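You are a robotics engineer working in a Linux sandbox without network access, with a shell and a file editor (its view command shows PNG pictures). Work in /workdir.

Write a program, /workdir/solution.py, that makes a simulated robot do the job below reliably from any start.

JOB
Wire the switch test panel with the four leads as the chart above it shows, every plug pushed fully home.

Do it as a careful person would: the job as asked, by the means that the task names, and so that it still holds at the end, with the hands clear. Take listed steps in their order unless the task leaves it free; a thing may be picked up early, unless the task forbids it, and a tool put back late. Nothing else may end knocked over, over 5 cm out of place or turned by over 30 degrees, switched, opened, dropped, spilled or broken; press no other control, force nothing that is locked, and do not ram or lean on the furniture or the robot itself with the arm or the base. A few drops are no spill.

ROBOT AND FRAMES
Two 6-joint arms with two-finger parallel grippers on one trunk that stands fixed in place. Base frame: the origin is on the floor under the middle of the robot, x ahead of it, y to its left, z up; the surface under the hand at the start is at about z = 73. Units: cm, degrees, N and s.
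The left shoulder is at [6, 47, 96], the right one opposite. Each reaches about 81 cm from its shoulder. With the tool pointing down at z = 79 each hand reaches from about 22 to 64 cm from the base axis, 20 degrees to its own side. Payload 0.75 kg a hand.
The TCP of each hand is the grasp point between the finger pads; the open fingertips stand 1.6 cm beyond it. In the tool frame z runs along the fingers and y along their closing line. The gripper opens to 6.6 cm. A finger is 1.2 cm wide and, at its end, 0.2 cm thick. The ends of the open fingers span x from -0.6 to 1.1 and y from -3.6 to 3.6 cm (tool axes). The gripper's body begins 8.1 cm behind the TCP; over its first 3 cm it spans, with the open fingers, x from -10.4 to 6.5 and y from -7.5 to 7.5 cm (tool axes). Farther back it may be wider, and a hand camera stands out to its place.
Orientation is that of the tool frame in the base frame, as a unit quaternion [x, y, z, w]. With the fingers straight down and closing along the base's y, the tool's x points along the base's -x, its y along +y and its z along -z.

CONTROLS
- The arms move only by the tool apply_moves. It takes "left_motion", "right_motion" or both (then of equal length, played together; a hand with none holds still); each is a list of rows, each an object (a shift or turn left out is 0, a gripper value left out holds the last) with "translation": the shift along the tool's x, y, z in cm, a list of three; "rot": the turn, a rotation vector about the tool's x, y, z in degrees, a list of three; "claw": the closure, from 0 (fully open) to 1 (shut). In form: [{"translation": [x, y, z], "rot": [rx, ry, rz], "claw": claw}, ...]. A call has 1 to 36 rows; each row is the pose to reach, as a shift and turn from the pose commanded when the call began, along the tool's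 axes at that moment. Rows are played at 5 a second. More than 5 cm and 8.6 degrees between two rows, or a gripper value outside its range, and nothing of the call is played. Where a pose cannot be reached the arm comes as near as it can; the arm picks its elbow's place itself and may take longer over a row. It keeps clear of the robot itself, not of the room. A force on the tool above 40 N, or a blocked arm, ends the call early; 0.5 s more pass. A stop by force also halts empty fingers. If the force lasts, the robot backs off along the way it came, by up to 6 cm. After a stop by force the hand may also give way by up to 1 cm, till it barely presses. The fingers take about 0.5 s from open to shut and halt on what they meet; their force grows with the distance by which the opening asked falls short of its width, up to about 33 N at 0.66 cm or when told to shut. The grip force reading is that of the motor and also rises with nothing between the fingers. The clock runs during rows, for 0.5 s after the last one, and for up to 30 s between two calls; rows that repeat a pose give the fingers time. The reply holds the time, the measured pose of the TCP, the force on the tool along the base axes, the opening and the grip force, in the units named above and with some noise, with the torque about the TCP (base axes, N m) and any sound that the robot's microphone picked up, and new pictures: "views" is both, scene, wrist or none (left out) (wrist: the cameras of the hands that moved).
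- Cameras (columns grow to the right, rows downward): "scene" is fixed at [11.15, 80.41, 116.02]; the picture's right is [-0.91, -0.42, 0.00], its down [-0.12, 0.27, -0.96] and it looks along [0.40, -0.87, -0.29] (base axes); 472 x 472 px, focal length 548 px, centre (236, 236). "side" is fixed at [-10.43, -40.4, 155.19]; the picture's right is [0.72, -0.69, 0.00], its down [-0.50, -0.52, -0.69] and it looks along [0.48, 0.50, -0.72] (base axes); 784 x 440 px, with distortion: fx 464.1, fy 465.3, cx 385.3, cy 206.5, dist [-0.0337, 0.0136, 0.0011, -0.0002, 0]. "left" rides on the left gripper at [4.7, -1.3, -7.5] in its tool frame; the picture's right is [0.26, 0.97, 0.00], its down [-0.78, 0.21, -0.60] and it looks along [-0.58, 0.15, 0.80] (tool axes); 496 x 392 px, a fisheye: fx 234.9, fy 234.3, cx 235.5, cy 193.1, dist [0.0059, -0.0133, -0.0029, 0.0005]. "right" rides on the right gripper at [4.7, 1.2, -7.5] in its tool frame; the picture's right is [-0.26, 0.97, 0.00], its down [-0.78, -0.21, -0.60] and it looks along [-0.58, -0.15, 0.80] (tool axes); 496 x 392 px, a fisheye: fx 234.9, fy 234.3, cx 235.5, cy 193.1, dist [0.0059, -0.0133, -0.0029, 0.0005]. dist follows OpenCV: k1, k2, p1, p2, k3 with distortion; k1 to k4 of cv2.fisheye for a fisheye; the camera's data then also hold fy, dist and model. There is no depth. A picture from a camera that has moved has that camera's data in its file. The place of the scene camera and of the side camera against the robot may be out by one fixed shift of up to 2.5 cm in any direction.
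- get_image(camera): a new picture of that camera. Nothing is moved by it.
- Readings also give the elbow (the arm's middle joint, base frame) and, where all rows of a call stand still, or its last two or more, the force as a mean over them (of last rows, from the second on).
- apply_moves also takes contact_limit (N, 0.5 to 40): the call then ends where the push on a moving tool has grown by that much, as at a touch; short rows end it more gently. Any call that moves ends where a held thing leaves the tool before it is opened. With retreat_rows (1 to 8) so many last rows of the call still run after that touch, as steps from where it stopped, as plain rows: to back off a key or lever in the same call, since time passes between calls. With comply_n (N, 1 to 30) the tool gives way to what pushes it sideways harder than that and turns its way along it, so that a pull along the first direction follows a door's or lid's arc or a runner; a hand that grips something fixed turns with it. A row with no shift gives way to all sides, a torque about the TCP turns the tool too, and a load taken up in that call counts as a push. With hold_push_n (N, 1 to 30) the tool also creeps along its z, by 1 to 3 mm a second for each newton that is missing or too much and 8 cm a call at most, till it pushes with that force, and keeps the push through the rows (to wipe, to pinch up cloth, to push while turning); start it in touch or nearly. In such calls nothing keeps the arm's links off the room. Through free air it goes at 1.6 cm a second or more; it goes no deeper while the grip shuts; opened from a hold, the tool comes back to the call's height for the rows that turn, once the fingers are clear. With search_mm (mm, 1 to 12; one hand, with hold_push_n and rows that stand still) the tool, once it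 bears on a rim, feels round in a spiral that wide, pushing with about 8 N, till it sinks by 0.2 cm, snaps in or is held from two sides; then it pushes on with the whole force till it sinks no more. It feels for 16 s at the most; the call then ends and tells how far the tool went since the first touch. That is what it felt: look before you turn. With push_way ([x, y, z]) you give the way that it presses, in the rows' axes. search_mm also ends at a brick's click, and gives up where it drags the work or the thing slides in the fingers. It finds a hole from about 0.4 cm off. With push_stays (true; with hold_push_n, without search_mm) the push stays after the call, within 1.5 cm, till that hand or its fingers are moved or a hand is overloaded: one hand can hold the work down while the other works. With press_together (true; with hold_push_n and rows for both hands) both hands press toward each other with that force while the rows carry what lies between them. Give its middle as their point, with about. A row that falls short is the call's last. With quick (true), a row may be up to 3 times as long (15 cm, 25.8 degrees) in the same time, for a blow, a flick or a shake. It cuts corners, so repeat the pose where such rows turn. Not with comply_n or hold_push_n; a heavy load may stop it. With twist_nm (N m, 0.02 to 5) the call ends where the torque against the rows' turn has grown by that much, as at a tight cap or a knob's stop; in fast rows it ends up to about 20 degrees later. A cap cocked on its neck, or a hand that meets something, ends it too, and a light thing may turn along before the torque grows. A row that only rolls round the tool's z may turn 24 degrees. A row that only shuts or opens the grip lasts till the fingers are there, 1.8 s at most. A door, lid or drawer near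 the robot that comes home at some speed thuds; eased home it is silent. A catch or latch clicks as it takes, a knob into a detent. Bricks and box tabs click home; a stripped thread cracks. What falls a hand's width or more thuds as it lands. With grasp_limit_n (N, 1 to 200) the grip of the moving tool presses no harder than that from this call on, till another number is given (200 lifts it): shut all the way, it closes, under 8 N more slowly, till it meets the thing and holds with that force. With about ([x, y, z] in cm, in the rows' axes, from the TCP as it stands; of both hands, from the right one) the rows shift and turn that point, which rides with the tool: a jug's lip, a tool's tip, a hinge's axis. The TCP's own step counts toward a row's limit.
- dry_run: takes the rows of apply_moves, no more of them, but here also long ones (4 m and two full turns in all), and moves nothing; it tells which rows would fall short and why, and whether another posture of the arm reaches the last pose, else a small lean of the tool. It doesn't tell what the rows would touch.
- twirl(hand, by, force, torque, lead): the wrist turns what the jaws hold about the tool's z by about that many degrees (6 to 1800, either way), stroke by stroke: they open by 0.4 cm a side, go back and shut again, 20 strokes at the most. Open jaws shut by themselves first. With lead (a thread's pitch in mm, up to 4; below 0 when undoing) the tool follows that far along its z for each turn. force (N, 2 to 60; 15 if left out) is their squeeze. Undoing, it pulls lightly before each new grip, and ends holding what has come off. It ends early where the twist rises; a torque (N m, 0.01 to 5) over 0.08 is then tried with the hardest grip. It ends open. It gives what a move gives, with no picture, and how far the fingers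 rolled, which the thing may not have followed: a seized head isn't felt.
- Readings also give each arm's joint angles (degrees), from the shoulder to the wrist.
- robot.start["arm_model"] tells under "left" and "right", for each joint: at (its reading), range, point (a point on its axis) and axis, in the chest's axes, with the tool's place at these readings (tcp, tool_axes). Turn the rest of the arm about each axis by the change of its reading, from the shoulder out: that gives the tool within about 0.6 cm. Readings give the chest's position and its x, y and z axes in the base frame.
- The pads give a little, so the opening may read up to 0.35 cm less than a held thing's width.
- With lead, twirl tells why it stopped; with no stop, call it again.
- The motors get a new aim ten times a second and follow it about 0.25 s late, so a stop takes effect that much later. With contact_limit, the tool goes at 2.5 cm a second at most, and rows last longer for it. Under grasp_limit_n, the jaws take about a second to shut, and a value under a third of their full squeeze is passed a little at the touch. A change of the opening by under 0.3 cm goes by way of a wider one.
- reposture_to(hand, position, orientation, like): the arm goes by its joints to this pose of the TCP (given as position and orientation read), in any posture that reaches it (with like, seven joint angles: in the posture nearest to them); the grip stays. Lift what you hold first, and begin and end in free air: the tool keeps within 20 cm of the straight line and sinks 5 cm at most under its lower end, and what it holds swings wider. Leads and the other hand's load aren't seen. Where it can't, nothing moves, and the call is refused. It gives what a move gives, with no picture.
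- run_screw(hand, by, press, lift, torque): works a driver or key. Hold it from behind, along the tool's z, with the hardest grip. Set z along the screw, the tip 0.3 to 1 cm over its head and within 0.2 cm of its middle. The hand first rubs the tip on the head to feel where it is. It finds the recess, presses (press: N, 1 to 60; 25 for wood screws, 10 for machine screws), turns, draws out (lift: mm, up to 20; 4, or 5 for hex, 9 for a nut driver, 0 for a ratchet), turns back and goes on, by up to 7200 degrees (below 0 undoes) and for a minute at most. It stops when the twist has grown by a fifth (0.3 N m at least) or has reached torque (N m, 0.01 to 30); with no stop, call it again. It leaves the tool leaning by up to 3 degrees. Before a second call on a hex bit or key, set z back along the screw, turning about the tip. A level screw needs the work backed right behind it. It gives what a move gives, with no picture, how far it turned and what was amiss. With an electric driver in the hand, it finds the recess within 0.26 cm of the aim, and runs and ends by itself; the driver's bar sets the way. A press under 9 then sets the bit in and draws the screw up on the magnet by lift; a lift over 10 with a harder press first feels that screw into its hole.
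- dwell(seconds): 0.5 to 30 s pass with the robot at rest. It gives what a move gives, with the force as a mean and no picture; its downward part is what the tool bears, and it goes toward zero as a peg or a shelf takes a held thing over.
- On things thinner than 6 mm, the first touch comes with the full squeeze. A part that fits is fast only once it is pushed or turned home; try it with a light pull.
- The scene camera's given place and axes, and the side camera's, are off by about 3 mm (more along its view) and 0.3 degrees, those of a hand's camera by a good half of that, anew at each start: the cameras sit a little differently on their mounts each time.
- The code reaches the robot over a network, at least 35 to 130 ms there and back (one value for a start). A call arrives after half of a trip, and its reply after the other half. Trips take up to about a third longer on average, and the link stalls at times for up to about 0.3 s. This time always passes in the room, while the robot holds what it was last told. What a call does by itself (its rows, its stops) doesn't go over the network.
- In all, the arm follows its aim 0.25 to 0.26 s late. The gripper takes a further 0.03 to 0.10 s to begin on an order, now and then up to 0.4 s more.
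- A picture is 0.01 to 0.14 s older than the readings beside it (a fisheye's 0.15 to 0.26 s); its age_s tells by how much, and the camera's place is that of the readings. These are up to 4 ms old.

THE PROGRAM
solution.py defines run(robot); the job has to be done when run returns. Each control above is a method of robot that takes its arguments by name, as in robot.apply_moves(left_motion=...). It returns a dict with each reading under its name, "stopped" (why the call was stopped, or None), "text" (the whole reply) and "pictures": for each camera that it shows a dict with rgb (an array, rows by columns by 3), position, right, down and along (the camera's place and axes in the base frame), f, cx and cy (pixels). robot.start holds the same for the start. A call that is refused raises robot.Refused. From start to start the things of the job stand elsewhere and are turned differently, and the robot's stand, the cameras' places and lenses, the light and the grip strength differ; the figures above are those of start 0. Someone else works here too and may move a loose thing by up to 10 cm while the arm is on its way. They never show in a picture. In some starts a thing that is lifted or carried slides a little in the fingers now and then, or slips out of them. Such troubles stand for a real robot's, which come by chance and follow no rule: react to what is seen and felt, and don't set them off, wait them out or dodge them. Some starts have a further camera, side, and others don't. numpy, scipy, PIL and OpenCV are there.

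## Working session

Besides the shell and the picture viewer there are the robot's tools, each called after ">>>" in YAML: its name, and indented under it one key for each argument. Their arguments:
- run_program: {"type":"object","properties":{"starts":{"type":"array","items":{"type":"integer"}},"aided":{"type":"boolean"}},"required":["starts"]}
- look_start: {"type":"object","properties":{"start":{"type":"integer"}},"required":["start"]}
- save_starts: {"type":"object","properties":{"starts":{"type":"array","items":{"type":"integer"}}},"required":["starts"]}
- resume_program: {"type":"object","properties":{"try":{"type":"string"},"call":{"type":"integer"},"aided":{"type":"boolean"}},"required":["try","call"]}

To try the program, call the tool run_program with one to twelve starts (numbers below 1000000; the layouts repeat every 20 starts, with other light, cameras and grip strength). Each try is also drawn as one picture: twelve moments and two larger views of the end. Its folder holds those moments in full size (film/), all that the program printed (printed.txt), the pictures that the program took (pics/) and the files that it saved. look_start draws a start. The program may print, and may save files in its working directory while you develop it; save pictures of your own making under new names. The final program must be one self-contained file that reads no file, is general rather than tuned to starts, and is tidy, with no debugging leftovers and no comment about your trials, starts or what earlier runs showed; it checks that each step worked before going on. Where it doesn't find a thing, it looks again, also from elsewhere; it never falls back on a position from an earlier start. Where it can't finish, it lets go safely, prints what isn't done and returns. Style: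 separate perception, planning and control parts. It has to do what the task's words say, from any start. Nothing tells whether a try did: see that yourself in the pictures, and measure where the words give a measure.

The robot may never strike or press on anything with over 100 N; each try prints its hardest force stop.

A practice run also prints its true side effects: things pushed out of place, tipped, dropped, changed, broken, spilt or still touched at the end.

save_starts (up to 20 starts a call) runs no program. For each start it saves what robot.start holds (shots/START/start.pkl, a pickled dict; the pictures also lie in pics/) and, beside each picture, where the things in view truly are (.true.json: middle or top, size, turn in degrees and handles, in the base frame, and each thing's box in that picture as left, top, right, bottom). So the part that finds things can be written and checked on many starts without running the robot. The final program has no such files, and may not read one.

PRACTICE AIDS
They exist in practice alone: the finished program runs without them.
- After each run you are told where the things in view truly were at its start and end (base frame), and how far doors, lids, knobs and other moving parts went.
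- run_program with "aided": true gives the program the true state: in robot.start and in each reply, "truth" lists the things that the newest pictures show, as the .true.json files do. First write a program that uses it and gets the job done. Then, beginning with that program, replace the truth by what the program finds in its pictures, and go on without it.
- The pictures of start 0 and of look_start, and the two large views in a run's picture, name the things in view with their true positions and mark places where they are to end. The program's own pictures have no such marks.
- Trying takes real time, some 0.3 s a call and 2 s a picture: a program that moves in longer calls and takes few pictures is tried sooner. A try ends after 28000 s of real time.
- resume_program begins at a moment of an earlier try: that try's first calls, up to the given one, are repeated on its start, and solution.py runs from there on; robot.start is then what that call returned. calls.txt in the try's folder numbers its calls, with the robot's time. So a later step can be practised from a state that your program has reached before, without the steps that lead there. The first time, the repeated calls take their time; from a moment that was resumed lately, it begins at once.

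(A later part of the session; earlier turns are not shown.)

```bash
cd /workdir && ls && cat build.sh && wc -l src/*.py && cat src/10_geometry.py src/11_model.py
```

```text
__pycache__
build.sh
pics
runs
shots
solution.py
src
start0
tmp
#!/bin/bash
# usage: build.sh [extra main file]
cd /workdir
cat src/[0-9]*.py > tmp/lib.py
if [ -n "$1" ]; then cat tmp/lib.py "$@" > solution.py; else cp tmp/lib.py solution.py; fi
python3 -m py_compile solution.py
  150 src/10_geometry.py
   63 src/11_model.py
  230 src/20_panel.py
  182 src/21_plugs.py
   90 src/22_survey.py
   49 src/23_calibration.py
  105 src/30_kinematics.py
  130 src/31_room.py
  227 src/32_moves.py
   98 src/40_arm.py
   76 src/41_hand.py
  106 src/42_handling.py
  118 src/50_job.py
 1624 total
"""Wire the two-way switch test panel as its chart shows.

Units are cm, degrees and N.  The parts, in order: geometry, perception, planning, control, the job.
"""
import copy
import itertools
from dataclasses import dataclass

import cv2
import numpy as np
from scipy import ndimage
from scipy.optimize import least_squares
from scipy.spatial import ConvexHull
from scipy.spatial.transform import Rotation

# ======================================================================================
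# Geometry
# ======================================================================================

SIDES = ("left", "right")
UP = np.array([0.0, 0.0, 1.0])


def turn(axes, angles):
    return Rotation.from_euler(axes, angles, degrees=True).as_matrix()


def about_z(angle):
    c, s = np.cos(np.radians(angle)), np.sin(np.radians(angle))
    return np.array([[c, -s, 0.0], [s, c, 0.0], [0.0, 0.0, 1.0]])


def about_y(angle):
    c, s = np.cos(np.radians(angle)), np.sin(np.radians(angle))
    return np.array([[c, 0.0, s], [0.0, 1.0, 0.0], [-s, 0.0, c]])


def unit(v):
    return v / np.linalg.norm(v, axis=-1, keepdims=True)


def heading(yaw):
    return np.array([np.cos(np.radians(yaw)), np.sin(np.radians(yaw)), 0.0])


def yaw_of(v):
    return float(np.degrees(np.arctan2(v[1], v[0])))


def wrap(angle):
    return (angle + 180.0) % 360.0 - 180.0


def tool_axes(yaw, tilt, roll=0.0):
    """Fingers down, closing across the heading `yaw`, their tips swung forward by `tilt`."""
    return turn("ZXY", [yaw, roll, -tilt]) @ np.diag([-1.0, 1.0, -1.0])


class Pose:
    """A rigid placement: origin p, and axes as the columns of R."""

    def __init__(self, p=(0.0, 0.0, 0.0), R=None):
        self.p = np.array(p, float)
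        self.R = np.eye(3) if R is None else np.array(R, float)

    def __matmul__(self, other):
        return Pose(self.p + self.R @ other.p, self.R @ other.R)

    def inverse(self):
        return Pose(-self.R.T @ self.p, self.R.T)

    def out(self, points):
        return np.asarray(points, float) @ self.R.T + self.p

    def into(self, points):
        return (np.asarray(points, float) - self.p) @ self.R

    def shifted(self, shift):
        return Pose(self.p + shift, self.R)

    def nudged(self, step):
        """Shifted by step[:3] and turned by the rotation vector step[3:], both in its own axes."""
        return self @ Pose(step[:3], Rotation.from_rotvec(step[3:], degrees=True).as_matrix())

    def step_to(self, other):
        return np.r_[self.into(other.p), Rotation.from_matrix(self.R.T @ other.R).as_rotvec(degrees=True)]

    def toward(self, other, share):
        return self.nudged(self.step_to(other) * share)


class View:
    """One picture with its lens; `pose` places the camera, `reported` is where the robot says it is."""

    def __init__(self, picture):
        self.rgb = picture["rgb"]
        axes = np.column_stack([picture["right"], picture["down"], picture["along"]])
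        self.reported = Pose(picture["position"], Rotation.from_matrix(axes).as_matrix())
        self.pose = self.reported
        self.focal = np.array([picture["f"], picture.get("fy", picture["f"])])
        self.centre = np.array([picture["cx"], picture["cy"]])
        self.lens = np.asarray(picture["dist"], float)
        self.image = self.rgb.astype(np.float32)
        self.tone = np.log(self.image.mean(axis=2) + 8.0)
        self.clear = np.ones(self.tone.shape, np.float32)
        self.maps, self.plugs = {}, {}

    def _stretch(self, angle):
        return 1.0 + angle ** 2 * np.polyval(self.lens[::-1], angle ** 2)

    def pixels(self, points, pose=None):
        q = (pose or self.pose).into(points)
        radius = np.hypot(q[..., 0], q[..., 1]) + 1e-9
        angle = np.minimum(np.arctan2(radius, q[..., 2]), 1.6)
        return q[..., :2] * (angle * self._stretch(angle) / radius)[..., None] * self.focal + self.centre

    def rays(self, pixels):
        x = (np.asarray(pixels, float) - self.centre) / self.focal
        radius = np.linalg.norm(x, axis=-1) + 1e-9
        angle = radius
        for _ in range(4):
            angle = radius / self._stretch(angle)
        q = np.concatenate([x * (np.sin(angle) / radius)[..., None], np.cos(angle)[..., None]], axis=-1)
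        return q @ self.pose.R.T

    def on_level(self, pixels, z):
        rays = self.rays(pixels)
        return self.pose.p + rays * ((z - self.pose.p[2]) / rays[..., 2])[..., None]


def sample(image, pixels):
    """The image's values at an array of (column, row) places; 0 outside it."""
    flat = np.asarray(pixels, np.float32).reshape(-1, 2)
    rows = len(flat) // 1024 + 1
    table = np.resize(flat, (rows * 1024, 2)).reshape(rows, 1024, 2)
    values = cv2.remap(image, table, None, cv2.INTER_LINEAR, borderMode=cv2.BORDER_CONSTANT)
    return values.reshape((-1,) + image.shape[2:])[:len(flat)].reshape(np.shape(pixels)[:-1] + image.shape[2:])


def climb(score, start, steps, rounds=4, span=2):
    """Maximise score(rows of parameters) on grids that close in on the best place."""
    best, steps = np.array(start, float), np.array(steps, float)
    grid = np.array(list(itertools.product(range(-span, span + 1), repeat=len(best))), float)
    for _ in range(rounds):
        trials = best + grid * steps
        values = score(trials)
        best, steps = trials[np.argmax(values)], steps / 2.0
    return best, float(values.max())


# ======================================================================================
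# Shapes of the things.  Panel frame: origin at the middle of the face's foot, x into the
# panel, y to the left, z up from the bench.
# ======================================================================================

SOCKET_Y = np.array([25.0, 15.5, 10.0, 4.5, -4.5, -10.0, -15.5, -25.0])
SOCKET_Z = 5.0
SOCKETS = np.array([[0.0, y, SOCKET_Z] for y in SOCKET_Y])
CHART_DOTS = SOCKETS + [9.0, 0.0, 20.5]
DOTS = np.vstack([SOCKETS, CHART_DOTS])
DOT_RADIUS = 0.8
FRAME_SIDES = [(29.2, 20.8), (18.46, 1.52), (-1.54, -18.46), (-20.8, -29.2)]
FRAME_FOOT, FRAME_HEAD = 0.86, 16.49
BENCH_Z = 73.0

# Two convex pieces of one finger in the tool frame, y counted outward from its pad.
FINGER = [np.array([(-0.3, 0, 1.6), (0.85, 0, 1.6), (0.85, 0.2, 1.6), (-0.3, 0.2, 1.6), (1.3, 0.3, -4.6),
                    (-1.2, 0.1, -4.6), (1.7, 2.7, -3.4), (-1.2, 2.7, -3.4)]),
          np.array([(1.3, 0.3, -4.6), (-1.2, 0.1, -4.6), (1.7, 2.9, -3.1), (1.7, 3.5, -4.0), (-1.2, 3.5, -4.0),
                    (1.6, 0.8, -8.0), (-1.2, 0.2, -8.0), (1.6, 3.3, -8.0), (-1.0, 3.3, -8.0)])]
# The outline of a fingertip as its hand's camera sees it: outer edge, the end, inner edge.
FINGERTIP = np.array([(1.19, 1.17, -0.4), (0.85, 0.06, 1.6), (-0.22, 0.06, 1.6), (-0.5, 0.07, -0.4)])


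# Plug frame: origin at the middle of the body's front, x along the pin.
COLOURS = ("red", "yellow", "blue", "black")
PLUG_HALF, PLUG_LENGTH, PIN_LENGTH, NECK_LENGTH = 0.645, 3.2, 1.4, 1.0


def lathe(*sections):
    """Corners of a convex solid along x; each section is (x, half width, corner radius)."""
    angles = np.radians([quarter + within for quarter in (0, 90, 180, 270) for within in (1, 45, 89)])
    around = np.column_stack([np.cos(angles), np.sin(angles)])
    return np.vstack([np.column_stack([np.full(len(angles), x), np.sign(around) * (half - radius) + radius * around])
                      for x, half, radius in sections])


PLUG_BODY = lathe((0.0, PLUG_HALF - 0.145, 0.225), (-0.145, PLUG_HALF, 0.37),
                  (0.145 - PLUG_LENGTH, PLUG_HALF, 0.37), (-PLUG_LENGTH, PLUG_HALF - 0.145, 0.225))
PLUG_NECK = lathe((-PLUG_LENGTH, 0.475, 0.475), (-PLUG_LENGTH - NECK_LENGTH, 0.275, 0.275))
PLUG_PIN = lathe((0.0, 0.22, 0.22), (PIN_LENGTH, 0.22, 0.22))
PLUG_TAIL = lathe((-PLUG_LENGTH - NECK_LENGTH + 0.15, 0.3, 0.3), (-PLUG_LENGTH - NECK_LENGTH - 1.5, 0.4, 0.4))
PLUG_MIDDLE = np.array([-PLUG_LENGTH / 2.0, 0.0, 0.0])


def frame_points():
    """Points on the outlines printed round the four fields of the face, and the lines' directions."""
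    points, along = [], []
    for left, right in FRAME_SIDES:
        for y in (left, right):
            for z in np.arange(FRAME_FOOT + 0.9, FRAME_HEAD - 0.8, 1.0):
                points.append((0.0, y, z))
                along.append((0.0, 0.0, 1.0))
        for z in (FRAME_FOOT, FRAME_HEAD):
            for y in np.arange(right + 1.0, left - 0.9, 1.25):
                points.append((0.0, y, z))
                along.append((0.0, 1.0, 0.0))
    return np.array(points), np.array(along)


FRAME_POINTS, FRAME_ALONG = frame_points()
```

```bash
cd /workdir && cat src/20_panel.py src/21_plugs.py
```

```text
# ======================================================================================
# Perception: where a hand's camera is against the panel
# ======================================================================================

LENS_FIELD = 245.0


def fill_hull(mask, view, corners, pose, value):
    """Paint the outline of a convex solid; its edges are traced because the lens bends them."""
    share = np.linspace(0.0, 1.0, 7)[:, None]
    for a, b, c in ConvexHull(corners).simplices:
        rim = np.vstack([corners[i] + share * (corners[j] - corners[i]) for i, j in ((a, b), (b, c), (c, a))])
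        cv2.fillPoly(mask, [np.round(view.pixels(rim, pose)).astype(np.int32)], value)


def mask_own_hand(view, mount, opening, margin=4):
    """Mark as not clear what the hand's own fingers and body and the lens's rim hide."""
    rows, columns = np.indices(view.tone.shape)
    pixels = np.stack([columns, rows], axis=-1)
    clear = np.linalg.norm(pixels - np.array(view.tone.shape[::-1]) / 2.0, axis=-1) < LENS_FIELD
    clear = (clear & (view.rays(pixels) @ view.pose.R @ mount.R[2] > 0.03)).astype(np.uint8)
    for piece, way in itertools.product(FINGER, (1.0, -1.0)):
        fill_hull(clear, view, (piece + [0.0, opening / 2.0, 0.0]) * [1.0, way, 1.0], mount, 0)
    view.clear = cv2.erode(clear, cv2.getStructuringElement(cv2.MORPH_ELLIPSE, (2 * margin + 1,) * 2))
    view.clear = view.clear.astype(np.float32)


def mask_balls(view, balls):
    """Mark as not clear what balls (x, y, z, radius) hide."""
    for (column, row), ball in zip(view.pixels(balls[:, :3]), balls):
        radius = 1.2 * view.focal[0] * ball[3] / np.linalg.norm(ball[:3] - view.pose.p)
        cv2.circle(view.clear, (round(column), round(row)), round(radius), 0.0, -1)


def fit_mount(views, mount, opening):
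    """Shift a hand camera's mount so that the open fingertips fall on their outlines in the pictures."""
    share = np.linspace(0.15, 0.85, 8)[:, None]
    edge = np.vstack([a + share * (b - a) for a, b in zip(FINGERTIP, FINGERTIP[1:])])
    points, normals = [], []
    for way in (1.0, -1.0):
        points.append((edge + [0.0, opening / 2.0, 0.0]) * [1.0, way, 1.0])
        pixels = views[0].pixels(points[-1], mount).reshape(3, -1, 2)
        normal = np.repeat(unit(pixels[:, -1] - pixels[:, 0])[:, ::-1] * [1.0, -1.0], len(share), axis=0)
        outward = pixels.reshape(-1, 2) - pixels.mean(axis=(0, 1))
        normals.append(normal * np.sign((normal * outward).sum(axis=1))[:, None])
    points, normals = np.vstack(points), np.vstack(normals)

    def contrast(shifts):
        pixels = views[0].pixels(points - shifts[:, None], mount)
        steps = [sample(view.tone, pixels + normals) - sample(view.tone, pixels - normals) for view in views]
        return np.tanh(np.array(steps) / 0.6).mean(axis=(0, 2)) - 0.05 * (shifts ** 2).sum(axis=1)

    rough, _ = climb(contrast, np.zeros(3), [0.08] * 3, rounds=1, span=7)
    shift, strength = climb(contrast, rough, [0.05] * 3, rounds=3)
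    return mount.shifted(shift), strength


def peak_offset(before, at, after):
    """Where the parabola through three equally spaced values has its top, from the middle one."""
    return np.clip(0.5 * (before - after) / np.minimum(before - 2.0 * at + after, -1e-9), -0.5, 0.5)


def ink_of(view):
    return np.log(view.image.min(axis=2) + 12.0)


def match_dots(view, pose, reach, taken):
    """Sockets and chart dots within `reach` of where `pose` puts them: (indices, pixels, number missed)."""
    cell, half = 0.08, 14
    span = half + int(reach / cell) + 1
    down, across = np.mgrid[-span:span + 1, -span:span + 1] * cell
    patch = np.stack([0.0 * down, -across, -down], axis=-1)
    core = (slice(span - half, span + half + 1),) * 2
    disc = np.hypot(down[core], across[core]) < DOT_RADIUS
    stem = (np.abs(across[core]) < 0.2) & (down[core] > 0.0)
    ink = ink_of(view)
    found, pixels, missed = [], [], 0
    for index, dot in enumerate(DOTS):
        if index in taken or sample(view.clear, view.pixels(dot + patch[core], pose)).mean() < 0.97:
            continue
        blur = max(1.0, np.linalg.norm(dot - pose.p) / view.focal[0] / cell)
        pattern = cv2.GaussianBlur(1.0 - (disc | stem & (index >= len(SOCKETS))).astype(np.float32), (0, 0), blur)
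        score = cv2.matchTemplate(sample(ink, view.pixels(dot + patch, pose)), pattern, cv2.TM_CCOEFF_NORMED)
        row, column = np.unravel_index(np.argmax(score), score.shape)
        if score[row, column] < 0.8 or min(row, column) == 0 or max(row, column) == len(score) - 1:
            missed += 1
            continue
        y = column + peak_offset(*score[row, column - 1:column + 2]) - (span - half)
        z = row + peak_offset(*score[row - 1:row + 2, column]) - (span - half)
        found.append(index)
        pixels.append(view.pixels(dot - [0.0, y * cell, z * cell], pose))
    return np.array(found, int), np.reshape(pixels, (-1, 2)), missed


def match_lines(view, pose, reach):
    """Thin dark lines within `reach` pixels of the printed outlines: (indices, pixels, normals, number sought)."""
    middle = view.pixels(FRAME_POINTS, pose)
    along = view.pixels(FRAME_POINTS + 0.45 * FRAME_ALONG, pose) - middle
    normal = unit(along + 1e-9)[:, ::-1] * [1.0, -1.0]
    steps = np.arange(-reach - 2.5, reach + 2.6, 0.5)
    strip = (middle[:, None, None] + steps[:, None, None] * normal[:, None, None]
             + np.linspace(-1.0, 1.0, 7)[:, None] * along[:, None, None])
    profile = sample(view.tone, strip).mean(axis=2)
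    clear = sample(view.clear, strip).min(axis=2) > 0.99
    left, centre, right = profile[:, :-10], profile[:, 5:-5], profile[:, 10:]
    depth = (left + right) / 2.0 - centre
    usable = clear[:, :-10] & clear[:, 10:]
    score = np.where(usable & (np.abs(left - right) < 0.1 + depth) & (depth < 0.7), depth, 0.0)
    best = 1 + np.argmax(score[:, 1:-1] / (1.0 + 0.3 * (steps[6:-6] / reach) ** 2), axis=1)
    rows = np.arange(len(best))
    before, at, after = (depth[rows, best + k] for k in (-1, 0, 1))
    good = (score[rows, best] > 0.035) & (at >= before) & (at >= after)
    offset = steps[5:-5][best] + 0.5 * peak_offset(before, at, after)
    sought = int(usable[:, usable.shape[1] // 2].sum())
    return rows[good], (middle + offset[:, None] * normal)[good], normal[good], sought


def spread(cm, degrees):
    return np.diag(np.repeat([cm, degrees], 3) ** 2.0)


@dataclass
class Fix:
    """A camera's pose in the panel frame, with how well the picture bears it out."""
    pose: Pose
    covariance: np.ndarray
    dots: int = 0
    lines: int = 0
    score: float = 0.0

    def good(self):
        return self.score > 8.0 and (self.dots >= 1 or self.lines >= 25)

    def doubt_at(self, point):
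        """How far a point of the panel frame may be from where this pose puts it (one sigma)."""
        lever = np.radians(np.cross(np.eye(3), self.pose.into(point)))
        effect = np.vstack([np.eye(3), lever])
        return float(np.sqrt(np.trace(effect.T @ self.covariance @ effect)))


def pixel_errors(view, guess, step, points, pixels):
    """How far points fall from their pixels for the pose guess.nudged(step), and the slopes of that."""
    errors = np.array([view.pixels(points, guess.nudged(step + 1e-3 * e)) - pixels
                       for e in np.vstack([np.zeros(6), np.eye(6)])])
    return errors[0], np.moveaxis(errors[1:] - errors[0], 0, -1) / 1e-3


def agreed_step(view, guess, prior, reach, taken):
    """The correction of a rough camera pose that most of the dots found near their places agree on."""
    dots, pixels, _ = match_dots(view, guess, reach, taken)
    error, slope = pixel_errors(view, guess, np.zeros(6), DOTS[dots], pixels)
    best, least = np.zeros(6), 3.0 * len(dots)
    for count in (1, 2, 3):
        for some in itertools.combinations(range(len(dots)), count):
            rows = slope[list(some)].reshape(-1, 6)
            step = -np.linalg.solve(rows.T @ rows + prior, rows.T @ error[list(some)].ravel())
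            cost = np.minimum(((error + slope @ step) ** 2).sum(axis=1) / 3.0, 3.0).sum() + 0.3 * step @ prior @ step
            if cost < least:
                best, least = step, cost
    return best


def fit_camera(view, guess, covariance, taken=()):
    """Refine a guessed camera pose, known to within `covariance`, on the dots and the outlines."""
    prior = np.linalg.inv(covariance)
    doubt = Fix(guess, covariance).doubt_at([0.0, guess.p[1], SOCKET_Z])
    step = agreed_step(view, guess, prior, np.clip(1.5 * doubt, 0.8, 2.4), taken)
    for dot_reach, line_reach in ((0.9, 8), (0.6, 4), (0.4, 2)):
        pose = guess.nudged(step)
        dots, dot_pixels, missed = match_dots(view, pose, dot_reach, taken)
        lines, line_pixels, normals, sought = match_lines(view, pose, line_reach)
        points, pixels = np.vstack([DOTS[dots], FRAME_POINTS[lines]]), np.vstack([dot_pixels, line_pixels])
        tolerance, count = line_reach / 5.0, len(dots)
        for _ in range(6):
            error, slope = pixel_errors(view, guess, step, points, pixels)
            dot_error, line_error = np.linalg.norm(error[:count], axis=1), (error[count:] * normals).sum(axis=1)
            slope = np.vstack([slope[:count].reshape(-1, 6), np.einsum("nij,ni->nj", slope[count:], normals)])
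            weight = np.r_[np.repeat(4.0 / (1.0 + (dot_error / (2.0 * tolerance)) ** 2), 2),
                           1.0 / (1.0 + (line_error / tolerance) ** 2) ** 1.5] / (0.25 + tolerance) ** 2
            information = slope.T @ (weight[:, None] * slope) + prior
            pull = slope.T @ (weight * np.r_[error[:count].ravel(), line_error]) + prior @ step
            step = step - np.linalg.solve(information, pull)
    hit_dots, hit_lines = int((dot_error < 1.2).sum()), int((np.abs(line_error) < 0.7).sum())
    score = 3.0 * hit_dots - 1.5 * (missed + count - hit_dots) + hit_lines - 0.4 * sought
    return Fix(guess.nudged(step), np.linalg.inv(information), hit_dots, hit_lines, score)


def dark_spots(view, most=40):
    """Pixels of small round spots that are darker than all round them."""
    ink = ink_of(view)
    best = np.zeros(ink.shape, np.float32)
    for radius in (4, 6, 9):
        smooth = cv2.GaussianBlur(ink, (0, 0), radius / 3.0)
        ring = np.zeros((2 * radius + 5,) * 2, np.uint8)
        cv2.circle(ring, (radius + 2,) * 2, radius + 2, 1)
        best = np.maximum(best, cv2.erode(smooth, ring) - smooth)
    best = cv2.GaussianBlur(best, (0, 0), 1.0) * view.clear
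    rows, columns = np.nonzero((best == ndimage.maximum_filter(best, 9)) & (best > 0.2))
    order = np.argsort(-best[rows, columns])[:most]
    return np.column_stack([columns, rows])[order].astype(float)


def search_panel(view):
    """Find the panel with no guess of its place: each pair of spots is tried as each pair of sockets."""
    spots = dark_spots(view)
    view.pose = view.reported
    ground = view.on_level(spots, BENCH_Z + SOCKET_Z) - view.pose.p
    falling = np.nonzero(view.rays(spots)[:, 2] < -0.1)[0]
    guesses = []
    for a, b in itertools.permutations(falling, 2):
        row = ground[a] - ground[b]
        yaw = yaw_of(row) - 90.0
        if abs(yaw) > 40.0:
            continue
        for i, j in itertools.combinations(range(len(SOCKETS)), 2):
            scale = (SOCKET_Y[i] - SOCKET_Y[j]) / np.linalg.norm(row)
            if 0.8 < scale < 1.25 and 1 < j - i < 5:
                axes = turn("z", yaw)
                pose = Pose(view.pose.p + scale * ground[a] - axes @ SOCKETS[i], axes).inverse() @ view.pose
                gap = np.linalg.norm(view.pixels(DOTS, pose)[:, None] - spots, axis=-1).min(axis=1)
                guesses.append((np.exp(-(gap / np.repeat([4.0, 12.0], len(SOCKETS))) ** 2).sum(), pose))
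    tried, best = [], None
    for _, pose in sorted(guesses, key=lambda guess: -guess[0]):
        if len(tried) < 6 and all(np.linalg.norm(pose.p - other.p) > 3.0 for other in tried):
            tried.append(pose)
            fix = fit_camera(view, pose, spread(2.0, 5.0))
            best = fix if best is None or fix.score > best.score else best
    return best if best is not None and best.dots >= 5 and best.score > 25.0 else None


# ======================================================================================
# Perception: the plugs
# ======================================================================================

MAT_POINTS = np.array([(x, y, 0.0) for x in np.arange(-24.0, -0.9, 1.0) for y in np.arange(-32.0, 32.1, 1.0)])


def ramp(values, low, high):
    return np.clip((values - low) / (high - low), 0.0, 1.0)


def mat_colour(view):
    """The mat's colour in this picture, which stands for the light and the camera's cast; None if unseen."""
    pixels = view.pixels(MAT_POINTS)
    seen = sample(view.clear, pixels) > 0.99
    return np.median(sample(view.image, pixels[seen]), axis=0) if seen.sum() > 20 else None


def colour_maps(view, mat):
    """For each lead's colour, how much each pixel looks like it (0 to 1)."""
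    light = cv2.GaussianBlur(view.image, (0, 0), 0.5) / mat.astype(np.float32) + 0.03
    total = light.sum(axis=2)
    red, green, blue = np.moveaxis(light / total[..., None], 2, 0)
    maps = {"red": ramp(red - green, 0.1, 0.42) * ramp(green - blue, 0.17, 0.1),
            "yellow": ramp(green - blue, 0.07, 0.2) * ramp(red - green, 0.34, 0.24),
            "blue": ramp(blue - red, 0.03, 0.17)}
    small = np.where(view.clear > 0.0, np.clip(total * 40.0, 0.0, 255.0), 110.0).astype(np.uint8)[::4, ::4]
    around = cv2.resize(cv2.medianBlur(small, 21), total.shape[::-1]) / 40.0 + 0.05
    warmth = cv2.GaussianBlur(red - blue, (0, 0), 0.7)
    grey = ramp(warmth, 0.0, 0.07) * ramp(warmth, 0.18, 0.12)
    darkness = ramp(total / np.minimum(around, 3.6), 0.62 + 0.36 * grey, 0.32 + 0.3 * grey)
    maps["black"] = darkness * ramp(sum(maps.values()), 0.7, 0.2)
    return {colour: image.astype(np.float32) for colour, image in maps.items()}


def plug_outline(view, plug):
    """Points of the plug frame on the outline of body and neck, their pixels and outward normals."""
    solids = (PLUG_BODY, PLUG_NECK, PLUG_TAIL, PLUG_PIN)
    corners = [view.pixels(plug.out(solid)) for solid in solids]
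    hulls = [cv2.convexHull(c.astype(np.float32), returnPoints=False).ravel() for c in corners]
    rims = [c[hull] for c, hull in zip(corners, hulls)]
    edges = [np.roll(rim, -1, axis=0) - rim for rim in rims]
    outward = [unit(edge + 1e-9)[:, ::-1] * [1.0, -1.0] for edge in edges]
    points, normals = [], []
    for index, count in ((0, 48), (1, 14)):
        ends = np.r_[0.0, np.cumsum(np.linalg.norm(edges[index], axis=1))]
        places = np.interp((np.arange(count) + 0.5) / count * ends[-1], ends, np.arange(len(ends)))
        first, share = places.astype(int), (places % 1.0)[:, None]
        rim = solids[index][hulls[index]]
        found = rim[first] * (1.0 - share) + np.roll(rim, -1, axis=0)[first] * share
        pixels, free = view.pixels(plug.out(found)), np.ones(count, bool)
        for other in set(range(len(solids))) - {index}:
            free &= ((pixels[:, None] - rims[other]) * outward[other]).sum(axis=2).max(axis=1) > 0.5
        points.append(found[free])
        normals.append(outward[index][first[free]])
    points = np.vstack(points)
    return points, view.pixels(plug.out(points)), np.vstack(normals)


def pixels_per_cm(view, point):
    return view.focal[0] / np.linalg.norm(point - view.pose.p)


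def likeness(view, image, plug, shifts):
    """How well the plug's shape, moved by each of `shifts` (pixels), lies on a colour map."""
    points, pixels, normals = plug_outline(view, plug)
    margin = 0.8 + 0.15 * pixels_per_cm(view, plug.p)
    rim = pixels + shifts[:, None]
    inner, outer = rim - margin * normals, rim + margin * normals
    clear = sample(view.clear, inner) * sample(view.clear, outer)
    fall = clear * (sample(image, inner) - sample(image, outer))
    axis = np.diff(view.pixels(plug.out([(-PLUG_LENGTH, 0.0, 0.0), (0.0, 0.0, 0.0)])), axis=0)[0]
    left = normals @ [-axis[1], axis[0]] > 0.0
    flanks = [fall[:, half].sum(axis=1) / (0.7 * clear[:, half].sum(axis=1) + 0.3 * half.sum() + 1e-6)
              for half in (left, ~left)]

    def cover(xs, ys=(0.0,)):
        at = view.pixels(plug.out([[(x, y, 0.0) for y in ys] for x in xs])) + shifts[:, None, None]
        seen = sample(view.clear, at)
        return (seen * sample(image, at) + 0.4 * (1.0 - seen)).max(axis=2).mean(axis=1)

    core = cover([-0.5, -1.1, -1.8, -2.5, -3.3, -3.8])
    cable = cover([-4.4, -4.9, -5.4, -5.9], [-0.4, -0.2, 0.0, 0.2, 0.4]) - cover([2.0, 2.4, 2.8], [-0.2, 0.0, 0.2])
    return 0.3 * np.minimum(*flanks) + 0.3 * np.mean(flanks, axis=0) + 0.25 * core + 0.15 * cable


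def shift_grid(reach, count):
    steps = np.linspace(-reach, reach, count)
    return np.array(list(itertools.product(steps, steps)))


def lying_plug(middle, yaw):
    return Pose(middle - about_z(yaw) @ PLUG_MIDDLE, about_z(yaw))


@dataclass
class Sighting:
    """A plug's pose, its covariance in the plug's own axes, and how well the picture bears it out."""
    pose: Pose
    covariance: np.ndarray
    score: float = 0.0

    @property
    def middle(self):
        return self.pose.out(PLUG_MIDDLE)

    @property
    def yaw(self):
        return yaw_of(self.pose.R[:, 0])


def fit_plug(view, image, guess, covariance, reaches=(0.45, 0.3, 0.2, 0.15)):
    """Refine a guessed plug pose, known to within `covariance`, on the edges of its colour map."""
    prior, step, scale = np.linalg.inv(covariance), np.zeros(6), pixels_per_cm(view, guess.p)
    for reach in reaches:
        points, pixels, normals = plug_outline(view, guess.nudged(step))
        half = int(2.0 * max(reach * scale, 1.5)) + 4
        offsets = np.arange(-half, half + 1) / 2.0
        strip = pixels[:, None] + offsets[:, None] * normals[:, None]
        profile, clear = sample(image, strip), sample(view.clear, strip) > 0.99
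        fall = (profile[:, :-6] - profile[:, 6:]) * (clear[:, :-6] & clear[:, 6:])
        best = 1 + np.argmax(fall[:, 1:-1] / (1.0 + 0.5 * (offsets[4:-4] / offsets[-4]) ** 2), axis=1)
        rows = np.arange(len(best))
        window = np.clip(best[:, None] + np.arange(-1, 7), 0, 2 * half - 1)
        drop = np.maximum(-np.diff(profile, axis=1) * (clear[:, 1:] & clear[:, :-1]), 0.0)[rows[:, None], window] + 1e-6
        edge = pixels + ((drop * (offsets[window] + 0.25)).sum(axis=1) / drop.sum(axis=1))[:, None] * normals
        strength = ramp(fall[rows, best], 0.15, 0.55)
        tolerance = 0.4 + 0.2 * reach * scale
        for _ in range(4):
            errors = np.array([((view.pixels(guess.nudged(step + 1e-3 * e).out(points)) - edge) * normals).sum(axis=1)
                               for e in np.vstack([np.zeros(6), np.eye(6)])])
            error, slope = errors[0], (errors[1:] - errors[0]).T / 1e-3
            agreement = strength / (1.0 + (error / tolerance) ** 2)
            weight = agreement / (1.5 * tolerance) ** 2
            information = slope.T @ (weight[:, None] * slope) + prior
            step = step - np.linalg.solve(information, slope.T @ (weight * error) + prior @ step)
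    seen = clear[:, half - 3] & clear[:, half + 3]
    return Sighting(guess.nudged(step), np.linalg.inv(information), agreement[seen].sum() / max(seen.sum(), 8))


def lying_spread(slide, yaw):
    """How a plug on the mat may differ from a guess: along and across the mat, and a little off it."""
    return np.diag([slide, slide, 0.12, 3.0, 3.0, yaw]) ** 2


def drift(cm, degrees):
    """What to add to a lying plug's covariance from one picture to the next."""
    return np.diag([cm, cm, 0.03, degrees, degrees, degrees]) ** 2


def plug_at(view, image, middle):
    """The lying plug that best explains a blob of colour."""
    centre, shifts = view.pixels(middle), shift_grid(1.0 * pixels_per_cm(view, middle), 9)
    trials = [(likeness(view, image, lying_plug(middle, yaw), shifts), yaw) for yaw in range(0, 360, 15)]
    scores, yaw = max(trials, key=lambda trial: trial[0].max())
    guess = lying_plug(view.on_level(centre + shifts[np.argmax(scores)], middle[2]), yaw)
    sighting = fit_plug(view, image, guess, lying_spread(0.6, 15.0))
    sighting.score = float(likeness(view, image, sighting.pose, np.zeros((1, 2)))[0])
    return sighting


PLAN_CELL = 0.2
PLAN = np.stack(np.meshgrid(np.arange(-42.0, -0.3, PLAN_CELL), np.arange(-34.6, 48.0, PLAN_CELL), [PLUG_HALF],
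                            indexing="ij"), axis=-1)[:, :, 0]


def find_plugs(view, image, most=5):
    """All plugs of one colour map that lie on the bench in front of the panel, the likeliest first."""
    pixels = view.pixels(PLAN)
    near = np.linalg.norm(PLAN - view.pose.p, axis=-1) < min(48.0, 3.2 * view.pose.p[2])
    plan = sample(image * view.clear, pixels) * near
    blobs = cv2.GaussianBlur(plan, (0, 0), 0.45 / PLAN_CELL) - cv2.GaussianBlur(plan, (0, 0), 2.0 / PLAN_CELL)
    blobs = cv2.GaussianBlur(blobs, (0, 0), 0.3 / PLAN_CELL)
    rows, columns = np.nonzero((blobs == ndimage.maximum_filter(blobs, int(2.2 / PLAN_CELL))) & (blobs > 0.27))
    order = np.argsort(-blobs[rows, columns])[:most]
    found = []
    for sighting in sorted((plug_at(view, image, middle) for middle in PLAN[rows, columns][order]), key=lambda s: -s.score):
        if sighting.score > 0.45 and all(np.linalg.norm(sighting.middle - other.middle) > 1.2 for other in found):
            found.append(sighting)
    return found
```

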